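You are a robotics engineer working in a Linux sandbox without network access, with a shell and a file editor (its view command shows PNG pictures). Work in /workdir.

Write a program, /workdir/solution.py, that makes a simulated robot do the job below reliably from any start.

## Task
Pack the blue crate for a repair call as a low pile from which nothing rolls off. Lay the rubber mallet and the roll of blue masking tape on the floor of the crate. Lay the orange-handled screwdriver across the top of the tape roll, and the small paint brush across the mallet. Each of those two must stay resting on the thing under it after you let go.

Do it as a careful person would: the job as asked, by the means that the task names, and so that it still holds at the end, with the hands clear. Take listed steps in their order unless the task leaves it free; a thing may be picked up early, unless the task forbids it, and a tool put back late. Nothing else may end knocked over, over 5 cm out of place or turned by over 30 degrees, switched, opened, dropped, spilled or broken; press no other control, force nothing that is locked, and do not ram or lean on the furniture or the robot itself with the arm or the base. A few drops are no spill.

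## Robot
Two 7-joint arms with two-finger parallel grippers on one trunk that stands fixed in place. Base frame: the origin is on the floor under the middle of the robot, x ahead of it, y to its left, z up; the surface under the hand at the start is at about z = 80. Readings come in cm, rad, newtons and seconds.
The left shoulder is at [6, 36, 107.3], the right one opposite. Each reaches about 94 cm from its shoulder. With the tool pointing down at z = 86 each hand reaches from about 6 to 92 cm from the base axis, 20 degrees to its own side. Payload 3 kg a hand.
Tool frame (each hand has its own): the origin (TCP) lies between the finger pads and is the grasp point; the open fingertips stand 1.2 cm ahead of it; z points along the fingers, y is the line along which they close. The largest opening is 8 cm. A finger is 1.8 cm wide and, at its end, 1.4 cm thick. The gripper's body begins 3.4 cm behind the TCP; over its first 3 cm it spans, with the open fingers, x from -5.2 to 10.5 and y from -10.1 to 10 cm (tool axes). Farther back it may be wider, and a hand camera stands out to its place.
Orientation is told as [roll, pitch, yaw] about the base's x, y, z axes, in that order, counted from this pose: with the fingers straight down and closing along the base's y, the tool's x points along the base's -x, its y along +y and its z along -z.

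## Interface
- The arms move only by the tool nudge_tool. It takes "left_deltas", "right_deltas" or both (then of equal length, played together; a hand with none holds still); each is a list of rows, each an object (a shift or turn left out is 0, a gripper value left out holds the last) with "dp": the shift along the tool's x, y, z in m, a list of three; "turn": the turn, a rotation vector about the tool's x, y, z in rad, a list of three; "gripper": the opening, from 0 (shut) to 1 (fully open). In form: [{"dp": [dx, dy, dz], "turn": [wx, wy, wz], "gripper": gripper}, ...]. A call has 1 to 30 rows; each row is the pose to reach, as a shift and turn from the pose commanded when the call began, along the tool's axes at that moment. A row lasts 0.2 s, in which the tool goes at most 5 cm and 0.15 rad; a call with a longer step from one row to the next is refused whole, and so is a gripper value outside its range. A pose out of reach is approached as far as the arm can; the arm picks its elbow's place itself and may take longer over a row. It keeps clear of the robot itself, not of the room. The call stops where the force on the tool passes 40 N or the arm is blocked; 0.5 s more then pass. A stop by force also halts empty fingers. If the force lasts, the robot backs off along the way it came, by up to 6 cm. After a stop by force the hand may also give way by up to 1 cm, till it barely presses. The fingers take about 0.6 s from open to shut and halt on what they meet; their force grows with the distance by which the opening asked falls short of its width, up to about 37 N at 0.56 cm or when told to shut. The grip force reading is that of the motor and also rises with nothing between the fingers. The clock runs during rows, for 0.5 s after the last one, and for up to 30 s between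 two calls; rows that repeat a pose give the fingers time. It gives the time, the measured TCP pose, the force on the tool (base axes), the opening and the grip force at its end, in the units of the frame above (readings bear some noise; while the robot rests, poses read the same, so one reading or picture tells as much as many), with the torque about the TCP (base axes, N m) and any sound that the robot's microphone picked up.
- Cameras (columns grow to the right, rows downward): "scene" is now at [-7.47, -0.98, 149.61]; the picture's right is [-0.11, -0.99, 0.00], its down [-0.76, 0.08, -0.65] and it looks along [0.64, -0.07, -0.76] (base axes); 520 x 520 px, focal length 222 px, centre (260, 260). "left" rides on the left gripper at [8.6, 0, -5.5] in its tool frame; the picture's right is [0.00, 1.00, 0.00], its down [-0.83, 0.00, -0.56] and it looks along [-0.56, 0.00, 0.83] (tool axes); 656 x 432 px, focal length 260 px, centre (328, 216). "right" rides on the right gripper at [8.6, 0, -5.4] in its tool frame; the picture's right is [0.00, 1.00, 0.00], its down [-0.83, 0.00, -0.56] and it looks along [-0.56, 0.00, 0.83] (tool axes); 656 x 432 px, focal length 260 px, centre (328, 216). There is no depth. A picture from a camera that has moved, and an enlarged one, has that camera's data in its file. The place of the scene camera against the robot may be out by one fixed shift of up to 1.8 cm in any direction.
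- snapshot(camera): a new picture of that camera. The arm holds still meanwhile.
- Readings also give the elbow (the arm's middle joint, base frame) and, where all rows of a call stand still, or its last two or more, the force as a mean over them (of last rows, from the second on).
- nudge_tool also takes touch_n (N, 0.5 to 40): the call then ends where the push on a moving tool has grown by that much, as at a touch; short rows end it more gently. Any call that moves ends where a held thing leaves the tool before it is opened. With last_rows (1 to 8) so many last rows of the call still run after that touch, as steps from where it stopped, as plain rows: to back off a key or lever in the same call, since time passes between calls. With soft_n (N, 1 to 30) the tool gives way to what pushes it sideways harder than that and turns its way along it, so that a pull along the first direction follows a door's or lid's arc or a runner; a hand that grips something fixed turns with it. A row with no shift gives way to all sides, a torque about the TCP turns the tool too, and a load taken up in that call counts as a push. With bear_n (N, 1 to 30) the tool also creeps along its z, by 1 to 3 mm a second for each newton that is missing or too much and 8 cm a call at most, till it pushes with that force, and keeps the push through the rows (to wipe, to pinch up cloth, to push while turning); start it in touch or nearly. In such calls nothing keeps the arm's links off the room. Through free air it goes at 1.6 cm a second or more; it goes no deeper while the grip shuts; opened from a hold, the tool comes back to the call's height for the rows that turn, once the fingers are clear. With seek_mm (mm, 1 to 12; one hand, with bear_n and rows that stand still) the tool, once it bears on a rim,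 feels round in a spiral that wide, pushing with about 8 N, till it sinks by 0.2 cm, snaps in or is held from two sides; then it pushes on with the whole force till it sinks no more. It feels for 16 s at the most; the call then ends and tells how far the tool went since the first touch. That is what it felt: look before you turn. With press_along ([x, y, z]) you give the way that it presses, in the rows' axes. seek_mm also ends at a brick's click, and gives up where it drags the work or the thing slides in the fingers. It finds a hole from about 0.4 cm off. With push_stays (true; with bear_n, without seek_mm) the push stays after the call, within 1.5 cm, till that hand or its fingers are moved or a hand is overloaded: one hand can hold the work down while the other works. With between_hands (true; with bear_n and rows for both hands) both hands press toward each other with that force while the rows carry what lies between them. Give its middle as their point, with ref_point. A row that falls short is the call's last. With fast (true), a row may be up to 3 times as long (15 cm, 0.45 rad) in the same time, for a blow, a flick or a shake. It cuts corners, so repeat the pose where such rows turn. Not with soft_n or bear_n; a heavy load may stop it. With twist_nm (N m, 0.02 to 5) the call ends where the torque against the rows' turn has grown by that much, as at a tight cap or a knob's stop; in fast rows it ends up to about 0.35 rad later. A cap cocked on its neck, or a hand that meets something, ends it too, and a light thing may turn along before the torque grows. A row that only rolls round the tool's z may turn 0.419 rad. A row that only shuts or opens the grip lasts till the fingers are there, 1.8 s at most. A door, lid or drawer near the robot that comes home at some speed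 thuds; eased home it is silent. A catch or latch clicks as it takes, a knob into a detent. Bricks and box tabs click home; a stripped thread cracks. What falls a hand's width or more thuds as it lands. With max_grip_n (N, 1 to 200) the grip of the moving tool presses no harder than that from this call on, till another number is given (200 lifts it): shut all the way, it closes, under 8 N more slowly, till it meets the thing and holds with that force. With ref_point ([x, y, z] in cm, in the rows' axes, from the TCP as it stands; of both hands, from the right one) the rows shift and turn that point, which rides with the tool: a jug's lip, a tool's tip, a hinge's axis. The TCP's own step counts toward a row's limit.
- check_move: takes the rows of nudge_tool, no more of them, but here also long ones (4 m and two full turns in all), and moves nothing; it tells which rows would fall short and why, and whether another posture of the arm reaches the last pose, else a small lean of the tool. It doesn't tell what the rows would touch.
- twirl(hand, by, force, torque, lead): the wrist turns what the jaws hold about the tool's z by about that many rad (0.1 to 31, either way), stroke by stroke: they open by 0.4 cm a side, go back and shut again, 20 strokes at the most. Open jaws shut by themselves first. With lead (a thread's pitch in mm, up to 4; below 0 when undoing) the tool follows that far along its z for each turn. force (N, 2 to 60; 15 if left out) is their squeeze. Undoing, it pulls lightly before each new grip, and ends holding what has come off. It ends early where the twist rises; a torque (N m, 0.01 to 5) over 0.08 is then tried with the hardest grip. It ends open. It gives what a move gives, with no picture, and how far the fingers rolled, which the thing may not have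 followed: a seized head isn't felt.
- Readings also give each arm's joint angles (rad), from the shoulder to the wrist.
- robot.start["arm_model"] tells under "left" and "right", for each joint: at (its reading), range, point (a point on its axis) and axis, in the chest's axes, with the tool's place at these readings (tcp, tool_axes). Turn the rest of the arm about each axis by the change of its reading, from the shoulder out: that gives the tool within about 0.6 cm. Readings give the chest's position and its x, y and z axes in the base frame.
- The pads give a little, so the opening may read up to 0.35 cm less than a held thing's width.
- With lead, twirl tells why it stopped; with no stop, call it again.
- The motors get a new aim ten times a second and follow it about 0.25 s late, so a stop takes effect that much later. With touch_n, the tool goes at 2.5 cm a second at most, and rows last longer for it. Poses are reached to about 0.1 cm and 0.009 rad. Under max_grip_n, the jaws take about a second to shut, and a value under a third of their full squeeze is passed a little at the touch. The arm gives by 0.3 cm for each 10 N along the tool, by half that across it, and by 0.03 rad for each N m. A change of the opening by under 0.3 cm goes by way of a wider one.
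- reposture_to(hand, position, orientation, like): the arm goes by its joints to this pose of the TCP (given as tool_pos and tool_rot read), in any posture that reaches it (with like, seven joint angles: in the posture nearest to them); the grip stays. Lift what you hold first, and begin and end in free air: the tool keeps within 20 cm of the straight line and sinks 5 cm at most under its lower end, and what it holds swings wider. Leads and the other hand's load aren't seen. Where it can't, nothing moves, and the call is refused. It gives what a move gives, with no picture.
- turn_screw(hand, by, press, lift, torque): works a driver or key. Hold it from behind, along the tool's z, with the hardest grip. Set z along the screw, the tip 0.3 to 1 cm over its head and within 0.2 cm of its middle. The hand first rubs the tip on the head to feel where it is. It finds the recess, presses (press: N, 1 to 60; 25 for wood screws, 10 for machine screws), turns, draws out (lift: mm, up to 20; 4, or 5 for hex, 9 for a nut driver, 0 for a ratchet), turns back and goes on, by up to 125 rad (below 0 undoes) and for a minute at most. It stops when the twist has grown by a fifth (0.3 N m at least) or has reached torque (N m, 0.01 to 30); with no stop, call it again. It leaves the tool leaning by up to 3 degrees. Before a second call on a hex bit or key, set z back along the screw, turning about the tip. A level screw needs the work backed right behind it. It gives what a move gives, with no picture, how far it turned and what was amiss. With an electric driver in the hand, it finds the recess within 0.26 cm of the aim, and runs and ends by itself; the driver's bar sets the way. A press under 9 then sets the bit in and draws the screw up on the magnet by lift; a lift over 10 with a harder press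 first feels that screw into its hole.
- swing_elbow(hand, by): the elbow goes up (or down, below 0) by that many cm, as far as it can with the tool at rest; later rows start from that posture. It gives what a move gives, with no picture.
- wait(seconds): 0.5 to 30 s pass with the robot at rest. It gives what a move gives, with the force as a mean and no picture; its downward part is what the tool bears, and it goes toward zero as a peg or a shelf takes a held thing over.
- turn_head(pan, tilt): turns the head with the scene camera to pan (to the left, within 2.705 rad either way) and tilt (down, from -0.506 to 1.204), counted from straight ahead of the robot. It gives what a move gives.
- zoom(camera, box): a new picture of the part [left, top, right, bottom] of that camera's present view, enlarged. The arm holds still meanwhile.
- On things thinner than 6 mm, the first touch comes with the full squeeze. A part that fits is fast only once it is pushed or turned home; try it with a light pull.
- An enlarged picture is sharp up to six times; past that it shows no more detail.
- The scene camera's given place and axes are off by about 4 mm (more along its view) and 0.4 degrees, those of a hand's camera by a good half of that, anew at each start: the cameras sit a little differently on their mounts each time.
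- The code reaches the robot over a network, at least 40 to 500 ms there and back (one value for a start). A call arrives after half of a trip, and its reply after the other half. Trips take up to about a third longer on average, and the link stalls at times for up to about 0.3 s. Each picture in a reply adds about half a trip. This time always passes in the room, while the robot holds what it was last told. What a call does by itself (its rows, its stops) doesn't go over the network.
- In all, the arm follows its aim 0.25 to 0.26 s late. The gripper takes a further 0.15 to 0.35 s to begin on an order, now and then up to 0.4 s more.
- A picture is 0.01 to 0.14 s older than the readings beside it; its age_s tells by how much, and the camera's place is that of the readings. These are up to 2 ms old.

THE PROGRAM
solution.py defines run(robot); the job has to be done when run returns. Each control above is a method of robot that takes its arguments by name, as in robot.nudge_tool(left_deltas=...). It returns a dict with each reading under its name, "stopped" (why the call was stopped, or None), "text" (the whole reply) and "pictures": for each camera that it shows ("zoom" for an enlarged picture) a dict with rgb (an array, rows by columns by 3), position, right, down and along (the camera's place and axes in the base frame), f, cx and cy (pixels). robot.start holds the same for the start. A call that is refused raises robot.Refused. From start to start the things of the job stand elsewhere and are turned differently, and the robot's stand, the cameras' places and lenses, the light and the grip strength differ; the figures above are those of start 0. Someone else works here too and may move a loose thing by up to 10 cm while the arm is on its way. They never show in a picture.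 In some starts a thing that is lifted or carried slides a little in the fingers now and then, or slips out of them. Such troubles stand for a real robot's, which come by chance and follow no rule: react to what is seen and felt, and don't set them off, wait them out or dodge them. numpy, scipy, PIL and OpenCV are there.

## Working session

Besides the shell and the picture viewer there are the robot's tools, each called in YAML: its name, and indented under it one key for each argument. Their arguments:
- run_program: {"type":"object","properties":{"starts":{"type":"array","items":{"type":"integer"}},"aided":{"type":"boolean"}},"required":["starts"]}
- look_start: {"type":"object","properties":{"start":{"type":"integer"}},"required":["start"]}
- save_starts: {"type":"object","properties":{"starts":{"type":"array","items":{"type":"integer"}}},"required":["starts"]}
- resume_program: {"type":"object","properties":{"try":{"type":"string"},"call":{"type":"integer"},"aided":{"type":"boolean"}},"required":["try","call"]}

Start 0 reads:
time_s: 0.0
left_tool_pos: [62.5, 28.36, 103.97]
left_tool_rot: [0.0, 0.0, 0.0]
left_wrist_force: [0.0, -0.2, 0.0]
left_wrist_torque: [-0.01, 0.01, 0.03]
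left_opening: 8.0
left_gripper_force: 0.1
left_joint angles: [0.098, 0.098, 0.038, 2.03, -0.005, 1.014, 0.138]
left_elbow: [17.08, 34.71, 138.08]
right_tool_pos: [50.8, -25.04, 106.75]
right_tool_rot: [0.0, 0.0, 0.0]
right_wrist_force: [0.1, 0.4, -1.0]
right_wrist_torque: [-0.02, 0.02, -0.01]
right_opening: 8.02
right_gripper_force: 0.1
right_joint angles: [0.105, -0.255, 0.129, 2.36, 0.038, 1.035, 0.209]
right_elbow: [5.59, -35.16, 140.09]
chest position: [-0.01, 0.01, 107.31]
chest axes: [[1.0, 0.0004, 0.0], [-0.0004, 1.0, 0.0], [0.0, 0.0, 1.0]]
head pan, tilt: [-0.11, 0.866]
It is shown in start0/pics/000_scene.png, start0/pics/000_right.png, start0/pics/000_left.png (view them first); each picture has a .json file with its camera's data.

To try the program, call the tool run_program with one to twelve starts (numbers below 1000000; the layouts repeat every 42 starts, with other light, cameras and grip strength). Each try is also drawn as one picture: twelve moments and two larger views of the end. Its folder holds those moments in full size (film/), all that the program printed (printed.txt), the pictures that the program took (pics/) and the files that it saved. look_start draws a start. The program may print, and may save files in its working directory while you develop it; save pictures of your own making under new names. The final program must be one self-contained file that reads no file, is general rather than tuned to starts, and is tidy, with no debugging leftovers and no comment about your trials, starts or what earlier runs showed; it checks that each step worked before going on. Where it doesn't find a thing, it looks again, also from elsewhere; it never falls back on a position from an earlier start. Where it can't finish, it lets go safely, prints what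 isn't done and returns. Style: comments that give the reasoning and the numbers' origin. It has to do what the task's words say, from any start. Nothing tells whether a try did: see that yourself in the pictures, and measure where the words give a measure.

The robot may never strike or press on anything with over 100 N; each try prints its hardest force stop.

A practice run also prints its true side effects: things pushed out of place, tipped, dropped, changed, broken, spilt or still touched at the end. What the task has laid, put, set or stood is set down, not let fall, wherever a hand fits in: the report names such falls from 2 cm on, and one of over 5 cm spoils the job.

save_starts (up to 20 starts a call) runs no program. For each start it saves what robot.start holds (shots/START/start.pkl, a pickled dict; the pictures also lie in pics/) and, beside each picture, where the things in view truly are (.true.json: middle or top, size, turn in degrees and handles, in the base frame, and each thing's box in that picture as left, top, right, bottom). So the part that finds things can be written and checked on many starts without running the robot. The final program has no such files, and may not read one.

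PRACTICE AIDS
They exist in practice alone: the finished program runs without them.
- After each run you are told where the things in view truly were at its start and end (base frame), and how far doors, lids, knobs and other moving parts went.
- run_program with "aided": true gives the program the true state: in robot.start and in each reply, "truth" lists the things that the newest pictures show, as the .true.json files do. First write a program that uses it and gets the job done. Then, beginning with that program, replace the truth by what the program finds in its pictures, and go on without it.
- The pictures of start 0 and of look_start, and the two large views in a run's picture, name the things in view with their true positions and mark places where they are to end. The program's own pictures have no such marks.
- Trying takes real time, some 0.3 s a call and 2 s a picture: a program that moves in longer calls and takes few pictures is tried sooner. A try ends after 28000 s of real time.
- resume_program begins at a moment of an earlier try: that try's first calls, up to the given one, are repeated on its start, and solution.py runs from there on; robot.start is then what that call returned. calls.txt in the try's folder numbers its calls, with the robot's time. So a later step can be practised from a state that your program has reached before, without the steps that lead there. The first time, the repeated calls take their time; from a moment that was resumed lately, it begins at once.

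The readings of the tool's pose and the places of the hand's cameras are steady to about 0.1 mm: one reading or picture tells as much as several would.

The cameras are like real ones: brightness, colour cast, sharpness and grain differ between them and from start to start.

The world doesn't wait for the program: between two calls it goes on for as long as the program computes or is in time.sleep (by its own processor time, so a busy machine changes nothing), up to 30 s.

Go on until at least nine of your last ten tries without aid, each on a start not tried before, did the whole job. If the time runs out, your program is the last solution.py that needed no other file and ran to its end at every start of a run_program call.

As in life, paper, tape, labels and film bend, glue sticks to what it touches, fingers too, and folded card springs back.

```bash
cd /workdir; ls -laR . | head -50; for f in start0/pics/*.json; do echo $f; cat $f; echo; done; nproc; free -g; python3 -c "import cv2, scipy, numpy; print(cv2.__version__, scipy.__version__, numpy.__version__)"; pip list 2>/dev/null
```

```text
.:
total 16
drwxr-xr-x  4 agent agent 4096 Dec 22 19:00 .
drwxr-xr-x 22 root  root  4096 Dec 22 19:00 ..
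drwxr-xr-x  2 agent agent 4096 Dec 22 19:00 pics
drwxr-xr-x  3 agent agent 4096 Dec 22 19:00 start0

./pics:
total 8
drwxr-xr-x 2 agent agent 4096 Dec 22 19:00 .
drwxr-xr-x 4 agent agent 4096 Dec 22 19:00 ..

./start0:
total 12
drwxr-xr-x 3 agent agent 4096 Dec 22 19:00 .
drwxr-xr-x 4 agent agent 4096 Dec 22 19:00 ..
drwxr-xr-x 2 agent agent 4096 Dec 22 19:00 pics

./start0/pics:
total 1148
drwxr-xr-x 2 agent agent   4096 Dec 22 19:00 .
drwxr-xr-x 3 agent agent   4096 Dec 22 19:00 ..
-rw-r--r-- 1 agent agent    192 Jan  1  1970 000_left.json
-rw-r--r-- 1 agent agent 380291 Jan  1  1970 000_left.png
-rw-r--r-- 1 agent agent    194 Jan  1  1970 000_right.json
-rw-r--r-- 1 agent agent 395404 Jan  1  1970 000_right.png
-rw-r--r-- 1 agent agent    197 Jan  1  1970 000_scene.json
-rw-r--r-- 1 agent agent 373818 Jan  1  1970 000_scene.png
start0/pics/000_left.json
{"position": [53.95, 28.33, 109.46], "right": [-0.0002, 1.0, 0.0002], "down": [0.8274, 0.0001, 0.5616], "along": [0.5616, 0.0003, -0.8274], "f": 260.5, "cx": 328.0, "cy": 216.0, "age_s": 0.02}
start0/pics/000_right.json
{"position": [42.26, -25.05, 112.08], "right": [-0.0005, 1.0, 0.0003], "down": [0.8272, 0.0002, 0.5619], "along": [0.5619, 0.0005, -0.8272], "f": 260.5, "cx": 328.0, "cy": 216.0, "age_s": 0.042}
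start0/pics/000_scene.json
{"position": [-7.47, -0.98, 149.61], "right": [-0.1085, -0.9941, 0.0], "down": [-0.7569, 0.0826, -0.6483], "along": [0.6445, -0.0703, -0.7614], "f": 222.3, "cx": 260.0, "cy": 260.0, "age_s": 0.039}
2
               total        used        free      shared  buff/cache   available
Mem:               3           0           3           0           0           3
Swap:              0           0           0
4.12.0 1.16.1 2.3.5
```

View /workdir/start0/pics/000_scene.png

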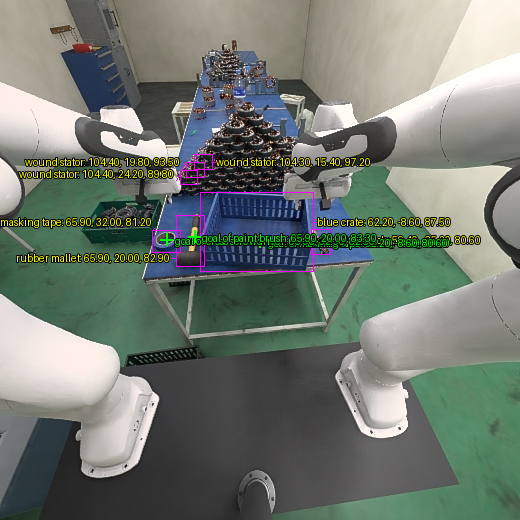

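View /workdir/start0/pics/000_right.png

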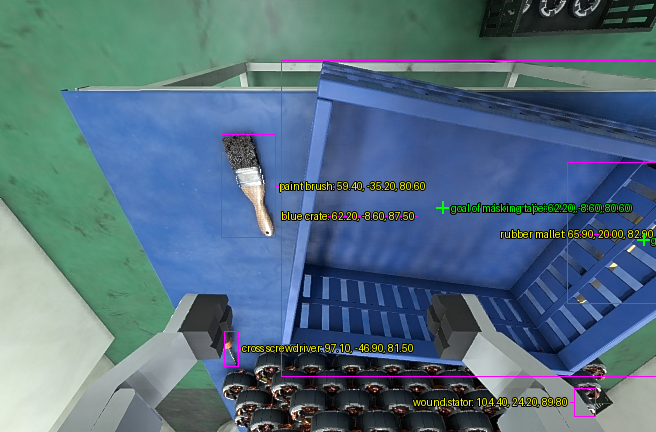

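View /workdir/start0/pics/000_left.png

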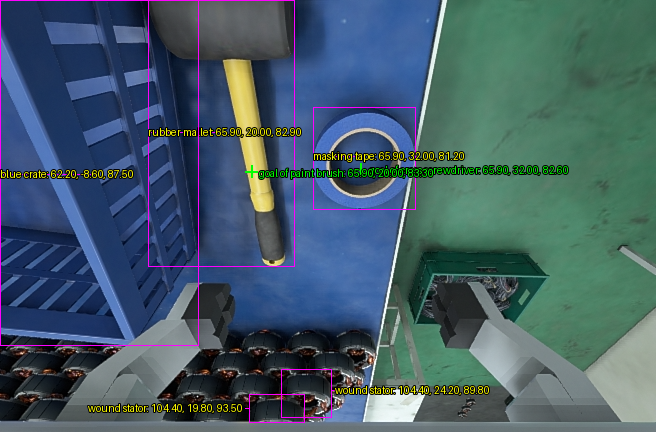

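save_starts:
  starts: [0,1,2,3,4,5,6,7,8,9,10,11,12,13,14,15,16,17,18,19]

```text
shots/0: start.pkl, pics/000_scene.true.json, pics/000_right.true.json, pics/000_left.true.json
shots/1: start.pkl, pics/000_scene.true.json, pics/000_right.true.json, pics/000_left.true.json
shots/2: start.pkl, pics/000_scene.true.json, pics/000_right.true.json, pics/000_left.true.json
shots/3: start.pkl, pics/000_scene.true.json, pics/000_right.true.json, pics/000_left.true.json
shots/4: start.pkl, pics/000_scene.true.json, pics/000_right.true.json, pics/000_left.true.json
shots/5: start.pkl, pics/000_scene.true.json, pics/000_right.true.json, pics/000_left.true.json
shots/6: start.pkl, pics/000_scene.true.json, pics/000_right.true.json, pics/000_left.true.json
shots/7: start.pkl, pics/000_scene.true.json, pics/000_right.true.json, pics/000_left.true.json
shots/8: start.pkl, pics/000_scene.true.json, pics/000_right.true.json, pics/000_left.true.json
shots/9: start.pkl, pics/000_scene.true.json, pics/000_right.true.json, pics/000_left.true.json
shots/10: start.pkl, pics/000_scene.true.json, pics/000_right.true.json, pics/000_left.true.json
shots/11: start.pkl, pics/000_scene.true.json, pics/000_right.true.json, pics/000_left.true.json
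shots/12: start.pkl, pics/000_scene.true.json, pics/000_right.true.json, pics/000_left.true.json
shots/13: start.pkl, pics/000_scene.true.json, pics/000_right.true.json, pics/000_left.true.json
shots/14: start.pkl, pics/000_scene.true.json, pics/000_right.true.json, pics/000_left.true.json
shots/15: start.pkl, pics/000_scene.true.json, pics/000_right.true.json, pics/000_left.true.json
shots/16: start.pkl, pics/000_scene.true.json, pics/000_right.true.json, pics/000_left.true.json
shots/17: start.pkl, pics/000_scene.true.json, pics/000_right.true.json, pics/000_left.true.json
shots/18: start.pkl, pics/000_scene.true.json, pics/000_right.true.json, pics/000_left.true.json
shots/19: start.pkl, pics/000_scene.true.json, pics/000_right.true.json, pics/000_left.true.json
```

```bash
cd /workdir; ls shots/0 shots/0/pics; for f in shots/0/pics/*.true.json; do echo $f; cat $f; echo; done; python3 -c "
import pickle
s=pickle.load(open('shots/0/start.pkl','rb'))
for k,v in s.items():
    if k!='pictures': print(k, repr(v))
print({k:{kk:(vv.shape if kk=='rgb' else vv) for kk,vv in v.items()} for k,v in s['pictures'].items()})
"
```

```text
shots/0:
pics
start.pkl

shots/0/pics:
000_left.json
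000_left.png
000_left.true.json
000_right.json
000_right.png
000_right.true.json
000_scene.json
000_scene.png
000_scene.true.json
shots/0/pics/000_left.true.json
{"time_s": 0.0, "things": [{"name": "rubber mallet", "centre": [65.9, 20.0, 82.9], "size": [31.9, 10.1, 5.8], "yaw": -180.0, "tilt": 0, "foot_top_z": [80.0, 85.8], "handles": [[75.9, 20.0, 81.5]], "box": [148, 0, 294, 266]}, {"name": "blue crate", "top": [62.2, -8.6, 80.6], "size": [36.0, 26.0], "yaw": 80.0}, {"name": "masking tape", "centre": [65.9, 32.0, 81.2], "size": [11.2, 11.2, 2.5], "yaw": 90.0, "tilt": 0, "foot_top_z": [80.0, 82.5], "box": [313, 107, 415, 209]}, {"name": "cross screwdriver", "centre": [97.1, -46.9, 81.5], "size": [20.4, 3.4, 3.1], "yaw": 0.0, "tilt": 0, "foot_top_z": [80.0, 83.1], "handles": [[91.5, -46.9, 81.5]]}, {"name": "paint brush", "centre": [59.4, -35.2, 80.6], "size": [15.4, 3.6, 1.2], "yaw": -172.0, "tilt": 0, "foot_top_z": [80.0, 81.2], "handles": [[63.9, -34.5, 80.5]]}, {"name": "blue crate", "centre": [62.2, -8.6, 87.5], "size": [40.0, 30.0, 15.0], "yaw": 80.0, "tilt": 0, "foot_top_z": [80.0, 95.0], "box": [0, 0, 198, 345]}, {"name": "wound stator", "centre": [104.4, 19.8, 93.5], "size": [8.5, 8.5, 4.9], "yaw": 180.0, "tilt": 0, "foot_top_z": [91.1, 96.0], "box": [249, 394, 304, 422]}, {"name": "wound stator", "centre": [104.3, 15.4, 97.2], "size": [8.5, 8.5, 4.9], "yaw": -180.0, "tilt": 0, "foot_top_z": [94.8, 99.7]}, {"name": "wound stator", "centre": [104.4, 24.2, 89.8], "size": [8.5, 8.5, 4.9], "yaw": 90.0, "tilt": 0, "foot_top_z": [87.4, 92.3], "box": [281, 369, 331, 417]}]}
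shots/0/pics/000_right.true.json
{"time_s": 0.0, "things": [{"name": "rubber mallet", "centre": [65.9, 20.0, 82.9], "size": [31.9, 10.1, 5.8], "yaw": -180.0, "tilt": 0, "foot_top_z": [80.0, 85.8], "handles": [[75.9, 20.0, 81.5]], "box": [567, 162, 656, 303]}, {"name": "blue crate", "top": [62.2, -8.6, 80.6], "size": [36.0, 26.0], "yaw": 80.0}, {"name": "masking tape", "centre": [65.9, 32.0, 81.2], "size": [11.2, 11.2, 2.5], "yaw": 90.0, "tilt": 0, "foot_top_z": [80.0, 82.5]}, {"name": "cross screwdriver", "centre": [97.1, -46.9, 81.5], "size": [20.4, 3.4, 3.1], "yaw": 0.0, "tilt": 0, "foot_top_z": [80.0, 83.1], "handles": [[91.5, -46.9, 81.5]], "box": [224, 331, 238, 366]}, {"name": "paint brush", "centre": [59.4, -35.2, 80.6], "size": [15.4, 3.6, 1.2], "yaw": -172.0, "tilt": 0, "foot_top_z": [80.0, 81.2], "handles": [[63.9, -34.5, 80.5]], "box": [221, 134, 275, 237]}, {"name": "blue crate", "centre": [62.2, -8.6, 87.5], "size": [40.0, 30.0, 15.0], "yaw": 80.0, "tilt": 0, "foot_top_z": [80.0, 95.0], "box": [281, 60, 656, 376]}, {"name": "wound stator", "centre": [104.4, 19.8, 93.5], "size": [8.5, 8.5, 4.9], "yaw": 180.0, "tilt": 0, "foot_top_z": [91.1, 96.0]}, {"name": "wound stator", "centre": [104.3, 15.4, 97.2], "size": [8.5, 8.5, 4.9], "yaw": -180.0, "tilt": 0, "foot_top_z": [94.8, 99.7]}, {"name": "wound stator", "centre": [104.4, 24.2, 89.8], "size": [8.5, 8.5, 4.9], "yaw": 90.0, "tilt": 0, "foot_top_z": [87.4, 92.3], "box": [574, 388, 595, 416]}]}
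shots/0/pics/000_scene.true.json
{"time_s": 0.0, "things": [{"name": "rubber mallet", "centre": [65.9, 20.0, 82.9], "size": [31.9, 10.1, 5.8], "yaw": -180.0, "tilt": 0, "foot_top_z": [80.0, 85.8], "handles": [[75.9, 20.0, 81.5]], "box": [176, 215, 204, 266]}, {"name": "blue crate", "top": [62.2, -8.6, 80.6], "size": [36.0, 26.0], "yaw": 80.0}, {"name": "masking tape", "centre": [65.9, 32.0, 81.2], "size": [11.2, 11.2, 2.5], "yaw": 90.0, "tilt": 0, "foot_top_z": [80.0, 82.5], "box": [152, 230, 180, 252]}, {"name": "cross screwdriver", "centre": [97.1, -46.9, 81.5], "size": [20.4, 3.4, 3.1], "yaw": 0.0, "tilt": 0, "foot_top_z": [80.0, 83.1], "handles": [[91.5, -46.9, 81.5]]}, {"name": "paint brush", "centre": [59.4, -35.2, 80.6], "size": [15.4, 3.6, 1.2], "yaw": -172.0, "tilt": 0, "foot_top_z": [80.0, 81.2], "handles": [[63.9, -34.5, 80.5]], "box": [311, 229, 330, 254]}, {"name": "blue crate", "centre": [62.2, -8.6, 87.5], "size": [40.0, 30.0, 15.0], "yaw": 80.0, "tilt": 0, "foot_top_z": [80.0, 95.0], "box": [200, 192, 313, 271]}, {"name": "wound stator", "centre": [104.4, 19.8, 93.5], "size": [8.5, 8.5, 4.9], "yaw": 180.0, "tilt": 0, "foot_top_z": [91.1, 96.0], "box": [186, 162, 204, 177]}, {"name": "wound stator", "centre": [104.3, 15.4, 97.2], "size": [8.5, 8.5, 4.9], "yaw": -180.0, "tilt": 0, "foot_top_z": [94.8, 99.7], "box": [194, 154, 212, 169]}, {"name": "wound stator", "centre": [104.4, 24.2, 89.8], "size": [8.5, 8.5, 4.9], "yaw": 90.0, "tilt": 0, "foot_top_z": [87.4, 92.3], "box": [180, 170, 197, 184]}]}
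stopped None
text 'time_s: 0.0\nleft_tool_pos: [62.5, 28.36, 103.97]\nleft_tool_rot: [0.0, 0.0, 0.0]\nleft_wrist_force: [0.0, -0.2, 0.0]\nleft_wrist_torque: [-0.01, 0.01, 0.03]\nleft_opening: 8.0\nleft_gripper_force: 0.1\nleft_joint angles: [0.098, 0.098, 0.038, 2.03, -0.005, 1.014, 0.138]\nleft_elbow: [17.08, 34.71, 138.08]\nright_tool_pos: [50.8, -25.04, 106.75]\nright_tool_rot: [0.0, 0.0, 0.0]\nright_wrist_force: [0.1, 0.4, -1.0]\nright_wrist_torque: [-0.02, 0.02, -0.01]\nright_opening: 8.02\nright_gripper_force: 0.1\nright_joint angles: [0.105, -0.255, 0.129, 2.36, 0.038, 1.035, 0.209]\nright_elbow: [5.59, -35.16, 140.09]\nchest position: [-0.01, 0.01, 107.31]\nchest axes: [[1.0, 0.0004, 0.0], [-0.0004, 1.0, 0.0], [0.0, 0.0, 1.0]]\nhead pan, tilt: [-0.11, 0.866]'
time_s 0.0
left_tool_pos [62.5, 28.36, 103.97]
left_tool_rot [0.0, 0.0, 0.0]
left_wrist_force [0.0, -0.2, 0.0]
left_wrist_torque [-0.01, 0.01, 0.03]
left_opening 8.0
left_gripper_force 0.1
left_joint angles [0.098, 0.098, 0.038, 2.03, -0.005, 1.014, 0.138]
left_elbow [17.08, 34.71, 138.08]
right_tool_pos [50.8, -25.04, 106.75]
right_tool_rot [0.0, 0.0, 0.0]
right_wrist_force [0.1, 0.4, -1.0]
right_wrist_torque [-0.02, 0.02, -0.01]
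right_opening 8.02
right_gripper_force 0.1
right_joint angles [0.105, -0.255, 0.129, 2.36, 0.038, 1.035, 0.209]
right_elbow [5.59, -35.16, 140.09]
chest position [-0.01, 0.01, 107.31]
chest axes [[1.0, 0.0004, 0.0], [-0.0004, 1.0, 0.0], [0.0, 0.0, 1.0]]
head pan, tilt [-0.11, 0.866]
arm_model {'left': {'at': [0.09704, 0.09721, 0.03857, 2.02999, -0.00436, 1.01473, 0.13823], 'range': [[-2.86234, 2.86234], [-1.72788, 1.72788], [-2.86234, 2.86234], [0.10472, 3.03687], [-2.86234, 2.86234], [-0.57596, 3.12414], [-3.64774, 2.07694]], 'point': [[6.0, 36.0, 0.0], [6.0, 36.0, 0.0], [9.05, 35.7, 31.45], [17.19, 34.59, 30.65], [53.81, 29.55, 17.38], [53.81, 29.55, 17.38], [62.52, 28.34, 6.68]], 'axis': [[0.0, 0.0, -1.0], [0.0969, 0.9953, 0.0], [-0.0965, 0.0094, -0.9953], [0.135, 0.9908, -0.0037], [-0.8412, 0.1166, 0.528], [0.1373, 0.9905, 0.0], [0.0001, 0.0, 1.0]], 'slides': [False, False, False, False, False, False, False], 'tcp': [62.52, 28.34, -3.32], 'tool_axes': [[-1.0, -0.0004, 0.0001], [-0.0004, 1.0, 0.0], [-0.0001, 0.0, -1.0]]}, 'right': {'at': [0.10507, -0.25482, 0.12828, 2.35916, 0.03752, 1.0355, 0.20961], 'range': [[-2.86234, 2.86234], [-1.72788, 1.72788], [-2.86234, 2.86234], [0.10472, 3.03687], [-2.86234, 2.86234], [-0.57596, 3.12414], [-3.64774, 2.07694]], 'point': [[6.0, -36.0, 0.0], [6.0, -36.0, 0.0], [-1.92, -36.84, 30.58], [5.84, -34.95, 32.64], [42.19, -26.88, 20.15], [42.19, -26.88, 20.15], [50.8, -25.05, 9.45]], 'axis': [[0.0, 0.0, 1.0], [-0.1049, 0.9945, 0.0], [-0.2507, -0.0264, 0.9677], [-0.2272, 0.9733, -0.0323], [0.8412, 0.1795, -0.5101], [-0.2086, 0.978, 0.0], [0.0, 0.0, -1.0]], 'slides': [False, False, False, False, False, False, False], 'tcp': [50.8, -25.05, -0.55], 'tool_axes': [[-1.0, -0.0005, 0.0], [-0.0005, 1.0, 0.0], [0.0, 0.0, -1.0]]}}
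{'scene': {'position': array([ -7.47,  -0.98, 149.61]), 'right': array([-0.1085, -0.9941,  0.    ]), 'down': array([-0.7569,  0.0826, -0.6483]), 'along': array([ 0.6445, -0.0703, -0.7614]), 'f': 222.3, 'cx': 260.0, 'cy': 260.0, 'age_s': 0.039, 'rgb': (520, 520, 3)}, 'right': {'position': array([ 42.26, -25.05, 112.08]), 'right': array([-5.e-04,  1.e+00,  3.e-04]), 'down': array([8.272e-01, 2.000e-04, 5.619e-01]), 'along': array([ 5.619e-01,  5.000e-04, -8.272e-01]), 'f': 260.5, 'cx': 328.0, 'cy': 216.0, 'age_s': 0.042, 'rgb': (432, 656, 3)}, 'left': {'position': array([ 53.95,  28.33, 109.46]), 'right': array([-2.e-04,  1.e+00,  2.e-04]), 'down': array([8.274e-01, 1.000e-04, 5.616e-01]), 'along': array([ 5.616e-01,  3.000e-04, -8.274e-01]), 'f': 260.5, 'cx': 328.0, 'cy': 216.0, 'age_s': 0.02, 'rgb': (432, 656, 3)}}
```

```bash
cd /workdir; mkdir -p dev; cat > dev/summ.py <<'E'
import json,glob,pickle,sys,os
for i in sorted(int(d) for d in os.listdir('shots')):
    t=json.load(open(f'shots/{i}/pics/000_scene.true.json'))
    s=pickle.load(open(f'shots/{i}/start.pkl','rb'))
    print(i, s['left_tool_pos'], s['left_tool_rot'], s['right_tool_pos'], s['right_tool_rot'], s['chest position'], s['head pan, tilt'], round(s['pictures']['scene']['f']), round(s['pictures']['left']['f']),round(s['pictures']['right']['f']))
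    for th in t['things']:
        if 'stator' in th['name'] or 'top' in th: continue
        print('    ',th['name'],th['centre'],th['size'],th['yaw'],th['foot_top_z'],th.get('handles'), 'box' in th)
E
python3 dev/summ.py
```

```text
0 [62.5, 28.36, 103.97] [0.0, 0.0, 0.0] [50.8, -25.04, 106.75] [0.0, 0.0, 0.0] [-0.01, 0.01, 107.31] [-0.11, 0.866] 222 260 260
     rubber mallet [65.9, 20.0, 82.9] [31.9, 10.1, 5.8] -180.0 [80.0, 85.8] [[75.9, 20.0, 81.5]] True
     masking tape [65.9, 32.0, 81.2] [11.2, 11.2, 2.5] 90.0 [80.0, 82.5] None True
     cross screwdriver [97.1, -46.9, 81.5] [20.4, 3.4, 3.1] 0.0 [80.0, 83.1] [[91.5, -46.9, 81.5]] False
     paint brush [59.4, -35.2, 80.6] [15.4, 3.6, 1.2] -172.0 [80.0, 81.2] [[63.9, -34.5, 80.5]] True
     blue crate [62.2, -8.6, 87.5] [40.0, 30.0, 15.0] 80.0 [80.0, 95.0] None True
1 [59.68, 19.2, 104.07] [0.0, 0.0, 0.0] [52.21, -32.27, 106.49] [0.0, 0.0, 0.0] [-0.01, -0.0, 107.3] [-0.028, 0.695] 242 260 260
     rubber mallet [71.0, 19.2, 82.9] [31.9, 10.1, 5.8] 3.0 [80.0, 85.8] [[61.0, 18.8, 81.5]] True
     masking tape [76.1, 32.0, 81.2] [11.2, 11.2, 2.5] 90.0 [80.0, 82.5] None True
     cross screwdriver [78.3, -49.7, 81.5] [20.4, 3.4, 3.1] 34.0 [80.0, 83.1] [[73.6, -52.8, 81.5]] True
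     paint brush [53.3, -42.5, 80.6] [15.4, 3.6, 1.2] 173.0 [80.0, 81.2] [[57.8, -43.0, 80.5]] True
     blue crate [73.8, -13.2, 87.5] [40.0, 30.0, 15.0] 148.0 [80.0, 95.0] None True
2 [55.69, 25.64, 112.85] [0.0, 0.0, 0.0] [64.16, -12.8, 106.93] [0.0, 0.0, 0.0] [0.0, -0.01, 107.29] [0.084, 0.653] 221 260 260
     rubber mallet [75.9, 30.0, 82.9] [31.9, 10.1, 5.8] -180.0 [80.0, 85.8] [[85.9, 30.0, 81.5]] True
     masking tape [69.4, 43.8, 81.2] [11.2, 11.2, 2.5] 166.0 [80.0, 82.5] None True
     cross screwdriver [87.2, -27.0, 81.5] [20.4, 3.4, 3.1] -28.0 [80.0, 83.1] [[82.2, -24.3, 81.5]] True
     paint brush [58.1, -37.0, 80.6] [15.4, 3.6, 1.2] 28.0 [80.0, 81.2] [[54.1, -39.1, 80.5]] True
     blue crate [67.1, 3.1, 87.5] [40.0, 30.0, 15.0] 14.0 [80.0, 95.0] None True
3 [50.14, 21.14, 112.64] [0.0, 0.0, 0.0] [53.03, -24.41, 111.7] [0.0, 0.0, 0.0] [-0.01, 0.0, 107.31] [-0.047, 0.909] 221 260 260
     rubber mallet [72.2, 17.9, 82.9] [31.9, 10.1, 5.8] 4.0 [80.0, 85.8] [[62.2, 17.2, 81.5]] True
     masking tape [55.5, 33.8, 81.2] [11.2, 11.2, 2.5] 2.0 [80.0, 82.5] None True
     cross screwdriver [86.5, -40.5, 81.5] [20.4, 3.4, 3.1] -23.0 [80.0, 83.1] [[81.3, -38.3, 81.5]] True
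     paint brush [66.6, -48.7, 80.6] [15.4, 3.6, 1.2] -64.0 [80.0, 81.2] [[64.6, -44.6, 80.5]] True
     blue crate [67.5, -10.1, 87.5] [40.0, 30.0, 15.0] 162.0 [80.0, 95.0] None True
4 [49.74, 13.78, 114.15] [0.0, 0.0, 0.0] [57.72, -30.36, 114.01] [0.0, 0.0, 0.0] [-0.01, 0.02, 107.28] [-0.199, 0.618] 250 260 260
     rubber mallet [81.9, 20.0, 82.9] [31.9, 10.1, 5.8] -180.0 [80.0, 85.8] [[91.9, 20.0, 81.5]] True
     masking tape [81.9, 32.0, 81.2] [11.2, 11.2, 2.5] 90.0 [80.0, 82.5] None True
     cross screwdriver [89.3, -46.2, 81.5] [20.4, 3.4, 3.1] 52.0 [80.0, 83.1] [[85.9, -50.7, 81.5]] True
     paint brush [59.9, -49.3, 80.6] [15.4, 3.6, 1.2] -48.0 [80.0, 81.2] [[56.9, -45.9, 80.5]] True
     blue crate [74.5, -16.0, 87.5] [40.0, 30.0, 15.0] 2.0 [80.0, 95.0] None True
5 [65.58, 19.3, 105.23] [0.0, 0.0, 0.0] [61.56, -31.98, 107.9] [0.0, 0.0, 0.0] [0.02, -0.01, 107.28] [-0.134, 0.604] 221 260 260
     rubber mallet [77.8, 15.9, 82.9] [31.9, 10.1, 5.8] 9.0 [80.0, 85.8] [[67.9, 14.3, 81.5]] True
     masking tape [81.9, 31.2, 81.2] [11.2, 11.2, 2.5] -80.0 [80.0, 82.5] None True
     cross screwdriver [92.7, -45.8, 81.5] [20.4, 3.4, 3.1] -65.0 [80.0, 83.1] [[90.3, -40.7, 81.5]] False
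     paint brush [52.8, -53.5, 80.6] [15.4, 3.6, 1.2] 174.0 [80.0, 81.2] [[57.3, -54.0, 80.5]] True
     blue crate [65.1, -18.1, 87.5] [40.0, 30.0, 15.0] -105.0 [80.0, 95.0] None True
6 [51.65, 20.06, 108.82] [0.0, 0.0, 0.0] [50.55, -28.79, 108.02] [0.0, 0.0, 0.0] [0.0, 0.01, 107.31] [-0.106, 0.555] 248 260 260
     rubber mallet [70.8, 18.5, 82.9] [31.9, 10.1, 5.8] -178.0 [80.0, 85.8] [[80.8, 18.9, 81.5]] True
     masking tape [78.3, 33.0, 81.2] [11.2, 11.2, 2.5] -89.0 [80.0, 82.5] None True
     cross screwdriver [97.0, -43.8, 81.5] [20.4, 3.4, 3.1] 78.0 [80.0, 83.1] [[95.8, -49.3, 81.5]] False
     paint brush [81.9, -48.4, 80.6] [15.4, 3.6, 1.2] 156.0 [80.0, 81.2] [[86.0, -50.2, 80.5]] True
     blue crate [68.7, -12.9, 87.5] [40.0, 30.0, 15.0] -83.0 [80.0, 95.0] None True
7 [56.88, 12.96, 110.39] [0.0, 0.0, 0.0] [43.26, -27.66, 112.19] [0.0, 0.0, 0.0] [0.01, 0.01, 107.32] [-0.056, 0.672] 200 260 260
     rubber mallet [71.0, 13.7, 82.9] [31.9, 10.1, 5.8] -180.0 [80.0, 85.8] [[81.0, 13.7, 81.5]] True
     masking tape [61.2, 29.1, 81.2] [11.2, 11.2, 2.5] 76.0 [80.0, 82.5] None True
     cross screwdriver [79.7, -46.1, 81.5] [20.4, 3.4, 3.1] 14.0 [80.0, 83.1] [[74.2, -47.5, 81.5]] True
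     paint brush [58.8, -49.9, 80.6] [15.4, 3.6, 1.2] 39.0 [80.0, 81.2] [[55.3, -52.7, 80.5]] True
8 [57.39, 18.26, 107.99] [0.0, 0.0, 0.0] [58.87, -28.37, 106.6] [0.0, 0.0, 0.0] [0.01, 0.02, 107.31] [-0.145, 0.632] 262 260 260
     rubber mallet [66.8, 20.0, 82.9] [31.9, 10.1, 5.8] -180.0 [80.0, 85.8] [[76.8, 20.0, 81.5]] True
     masking tape [66.8, 32.0, 81.2] [11.2, 11.2, 2.5] 90.0 [80.0, 82.5] None True
     cross screwdriver [75.8, -42.7, 81.5] [20.4, 3.4, 3.1] -21.0 [80.0, 83.1] [[70.5, -40.7, 81.5]] True
     paint brush [51.9, -48.2, 80.6] [15.4, 3.6, 1.2] -70.0 [80.0, 81.2] [[50.4, -44.0, 80.5]] True
     blue crate [74.0, -11.2, 87.5] [40.0, 30.0, 15.0] 119.0 [80.0, 95.0] None True
9 [59.07, 14.35, 104.17] [0.0, 0.0, 0.0] [52.31, -37.07, 105.12] [0.0, 0.0, 0.0] [-0.0, -0.0, 107.3] [-0.286, 0.71] 200 260 260
     rubber mallet [82.3, 25.3, 82.9] [31.9, 10.1, 5.8] -97.0 [80.0, 85.8] [[83.5, 35.2, 81.5]] True
     masking tape [59.3, 10.1, 81.2] [11.2, 11.2, 2.5] -9.0 [80.0, 82.5] None True
     cross screwdriver [91.7, -51.9, 81.5] [20.4, 3.4, 3.1] -178.0 [80.0, 83.1] [[97.3, -51.7, 81.5]] False
     paint brush [71.5, -49.6, 80.6] [15.4, 3.6, 1.2] -20.0 [80.0, 81.2] [[67.3, -48.0, 80.5]] True
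     blue crate [76.1, -23.3, 87.5] [40.0, 30.0, 15.0] -1.0 [80.0, 95.0] None True
10 [64.29, 21.19, 109.07] [0.0, 0.0, 0.0] [53.28, -24.37, 106.92] [0.0, 0.0, 0.0] [-0.0, 0.0, 107.3] [-0.232, 0.824] 242 260 260
     rubber mallet [76.0, 15.1, 82.9] [31.9, 10.1, 5.8] -180.0 [80.0, 85.8] [[86.0, 15.1, 81.5]] True
     masking tape [93.3, 30.5, 81.2] [11.2, 11.2, 2.5] 117.0 [80.0, 82.5] None True
     cross screwdriver [69.0, -40.4, 81.5] [20.4, 3.4, 3.1] 3.0 [80.0, 83.1] [[63.4, -40.7, 81.5]] True
     paint brush [58.6, -51.8, 80.6] [15.4, 3.6, 1.2] 166.0 [80.0, 81.2] [[63.0, -52.9, 80.5]] True
     blue crate [66.7, -17.1, 87.5] [40.0, 30.0, 15.0] 178.0 [80.0, 95.0] None True
11 [51.46, 16.8, 112.11] [0.0, 0.0, 0.0] [51.12, -19.54, 113.67] [0.0, 0.0, 0.0] [0.0, 0.01, 107.3] [-0.052, 0.599] 267 260 260
     rubber mallet [82.6, 26.3, 82.9] [31.9, 10.1, 5.8] -180.0 [80.0, 85.8] [[92.6, 26.4, 81.5]] True
     masking tape [68.2, 39.4, 81.2] [11.2, 11.2, 2.5] -88.0 [80.0, 82.5] None True
     cross screwdriver [85.4, -43.5, 81.5] [20.4, 3.4, 3.1] 42.0 [80.0, 83.1] [[81.2, -47.2, 81.5]] True
     paint brush [61.7, -46.4, 80.6] [15.4, 3.6, 1.2] 170.0 [80.0, 81.2] [[66.2, -47.2, 80.5]] True
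     blue crate [71.0, -5.6, 87.5] [40.0, 30.0, 15.0] -110.0 [80.0, 95.0] None True
12 [60.15, 20.47, 103.97] [0.0, 0.0, 0.0] [45.55, -25.91, 107.01] [0.0, 0.0, 0.0] [0.0, -0.02, 107.3] [-0.138, 0.838] 264 260 260
     rubber mallet [81.9, 20.0, 82.9] [31.9, 10.1, 5.8] -180.0 [80.0, 85.8] [[91.9, 20.0, 81.5]] True
     masking tape [83.1, 33.0, 81.2] [11.2, 11.2, 2.5] 173.0 [80.0, 82.5] None True
     cross screwdriver [78.9, -40.8, 81.5] [20.4, 3.4, 3.1] -114.0 [80.0, 83.1] [[81.2, -35.6, 81.5]] True
     paint brush [61.9, -46.7, 80.6] [15.4, 3.6, 1.2] -172.0 [80.0, 81.2] [[66.4, -46.1, 80.5]] True
     blue crate [72.1, -10.4, 87.5] [40.0, 30.0, 15.0] 7.0 [80.0, 95.0] None True
13 [59.44, 27.74, 108.44] [0.0, 0.0, 0.0] [63.23, -26.85, 103.41] [0.0, 0.0, 0.0] [0.01, 0.0, 107.3] [-0.108, 0.86] 212 260 260
     rubber mallet [80.4, 20.0, 82.9] [31.9, 10.1, 5.8] -180.0 [80.0, 85.8] [[90.4, 20.0, 81.5]] True
     masking tape [80.4, 32.0, 81.2] [11.2, 11.2, 2.5] 90.0 [80.0, 82.5] None True
     cross screwdriver [93.1, -26.6, 81.5] [20.4, 3.4, 3.1] 100.0 [80.0, 83.1] [[94.0, -32.2, 81.5]] True
     paint brush [56.6, -35.6, 80.6] [15.4, 3.6, 1.2] -45.0 [80.0, 81.2] [[53.4, -32.4, 80.5]] True
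     blue crate [66.7, -9.0, 87.5] [40.0, 30.0, 15.0] 0.0 [80.0, 95.0] None True
14 [37.77, 63.42, 106.32] [0.0, 0.002, 0.0] [64.89, -24.23, 103.98] [0.0, 0.0, 0.0] [0.0, -0.01, 107.29] [-0.138, 0.656] 214 260 260
     rubber mallet [81.3, 21.8, 82.9] [31.9, 10.1, 5.8] 176.0 [80.0, 85.8] [[91.3, 21.1, 81.5]] True
     masking tape [92.6, 37.6, 81.2] [11.2, 11.2, 2.5] -5.0 [80.0, 82.5] None True
     cross screwdriver [94.0, -42.3, 81.5] [20.4, 3.4, 3.1] 8.0 [80.0, 83.1] [[88.4, -43.0, 81.5]] True
     paint brush [58.1, -45.1, 80.6] [15.4, 3.6, 1.2] 28.0 [80.0, 81.2] [[54.1, -47.2, 80.5]] True
     blue crate [78.6, -12.7, 87.5] [40.0, 30.0, 15.0] -102.0 [80.0, 95.0] None True
15 [63.02, 28.52, 110.76] [0.0, 0.0, 0.0] [57.71, -21.97, 108.9] [0.0, 0.0, 0.0] [-0.01, -0.02, 107.3] [-0.089, 0.681] 270 260 260
     rubber mallet [66.0, 20.0, 82.9] [31.9, 10.1, 5.8] -180.0 [80.0, 85.8] [[76.0, 20.0, 81.5]] True
     masking tape [60.7, 32.6, 81.2] [11.2, 11.2, 2.5] -86.0 [80.0, 82.5] None True
     cross screwdriver [75.6, -41.1, 81.5] [20.4, 3.4, 3.1] 175.0 [80.0, 83.1] [[81.2, -41.6, 81.5]] True
     paint brush [55.2, -43.7, 80.6] [15.4, 3.6, 1.2] 75.0 [80.0, 81.2] [[54.1, -48.0, 80.5]] True
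     blue crate [69.2, -11.3, 87.5] [40.0, 30.0, 15.0] -78.0 [80.0, 95.0] None True
16 [52.16, 16.67, 114.09] [0.0, 0.0, 0.0] [54.88, -28.15, 110.48] [0.0, 0.0, 0.0] [-0.02, -0.0, 107.3] [-0.075, 0.613] 258 260 260
     rubber mallet [69.1, 16.1, 82.9] [31.9, 10.1, 5.8] 175.0 [80.0, 85.8] [[79.1, 15.2, 81.5]] True
     masking tape [80.5, 33.3, 81.2] [11.2, 11.2, 2.5] 7.0 [80.0, 82.5] None True
     cross screwdriver [89.6, -43.1, 81.5] [20.4, 3.4, 3.1] 79.0 [80.0, 83.1] [[88.6, -48.7, 81.5]] True
     paint brush [58.2, -41.4, 80.6] [15.4, 3.6, 1.2] 110.0 [80.0, 81.2] [[59.8, -45.6, 80.5]] True
     blue crate [72.4, -10.3, 87.5] [40.0, 30.0, 15.0] 169.0 [80.0, 95.0] None True
17 [63.89, 17.4, 111.06] [0.0, 0.0, 0.0] [46.58, -24.51, 110.28] [0.0, 0.0, 0.0] [0.0, -0.0, 107.31] [-0.04, 0.792] 268 260 260
     rubber mallet [75.6, 19.6, 82.9] [31.9, 10.1, 5.8] -2.0 [80.0, 85.8] [[65.6, 20.0, 81.5]] True
     masking tape [61.4, 38.5, 81.2] [11.2, 11.2, 2.5] 177.0 [80.0, 82.5] None True
     cross screwdriver [96.3, -43.6, 81.5] [20.4, 3.4, 3.1] -176.0 [80.0, 83.1] [[101.9, -43.2, 81.5]] False
     paint brush [65.9, -42.1, 80.6] [15.4, 3.6, 1.2] -111.0 [80.0, 81.2] [[67.5, -37.9, 80.5]] True
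     blue crate [73.4, -11.6, 87.5] [40.0, 30.0, 15.0] 22.0 [80.0, 95.0] None True
18 [64.46, 22.08, 105.22] [0.0, 0.0, 0.0] [62.37, -23.03, 108.01] [0.0, 0.0, 0.0] [-0.01, 0.0, 107.31] [0.087, 0.682] 197 260 260
     rubber mallet [76.0, 21.4, 82.9] [31.9, 10.1, 5.8] -180.0 [80.0, 85.8] [[86.0, 21.4, 81.5]] True
     masking tape [94.5, 36.3, 81.2] [11.2, 11.2, 2.5] -52.0 [80.0, 82.5] None True
     cross screwdriver [93.6, -38.1, 81.5] [20.4, 3.4, 3.1] 30.0 [80.0, 83.1] [[88.7, -40.9, 81.5]] True
     paint brush [71.9, -44.2, 80.6] [15.4, 3.6, 1.2] 85.0 [80.0, 81.2] [[71.5, -48.7, 80.5]] True
     blue crate [67.4, -7.4, 87.5] [40.0, 30.0, 15.0] -5.0 [80.0, 95.0] None True
19 [56.1, 25.05, 108.06] [0.0, 0.0, 0.0] [52.27, -26.52, 110.77] [0.0, 0.0, 0.0] [-0.01, 0.0, 107.3] [-0.112, 0.552] 218 260 260
     rubber mallet [75.4, 20.0, 82.9] [31.9, 10.1, 5.8] -180.0 [80.0, 85.8] [[85.4, 20.0, 81.5]] True
     masking tape [86.0, 33.3, 81.2] [11.2, 11.2, 2.5] -175.0 [80.0, 82.5] None True
     cross screwdriver [89.8, -44.8, 81.5] [20.4, 3.4, 3.1] -135.0 [80.0, 83.1] [[93.8, -40.8, 81.5]] True
     paint brush [54.9, -41.2, 80.6] [15.4, 3.6, 1.2] 171.0 [80.0, 81.2] [[59.4, -41.9, 80.5]] True
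     blue crate [69.3, -11.0, 87.5] [40.0, 30.0, 15.0] 78.0 [80.0, 95.0] None True
```

```bash
cd /workdir; cat > dev/mont.py <<'E'
import sys,numpy as np
from PIL import Image, ImageDraw
def mont(files,out,cols,crop=None,scale=1.0,labels=None):
    ims=[]
    for k,f in enumerate(files):
        im=Image.open(f).convert('RGB') if isinstance(f,str) else Image.fromarray(f)
        if crop: im=im.crop(crop)
        im=im.resize((int(im.width*scale),int(im.height*scale)),Image.LANCZOS)
        ImageDraw.Draw(im).text((3,3),labels[k] if labels else (f[-30:] if isinstance(f,str) else str(k)),fill=(255,255,0))
        ims.append(im)
    w=max(i.width for i in ims);h=max(i.height for i in ims)
    rows=(len(ims)+cols-1)//cols
    M=Image.new('RGB',(w*cols,h*rows))
    for k,im in enumerate(ims): M.paste(im,((k%cols)*w,(k//cols)*h))
    M.save(out)
E
cd dev; python3 -c "
from mont import mont
mont([f'../shots/{i}/pics/000_scene.png' for i in range(20)],'m_scene.png',4,crop=(110,110,410,320),scale=1.6)
"
```

```text
(no output)
```

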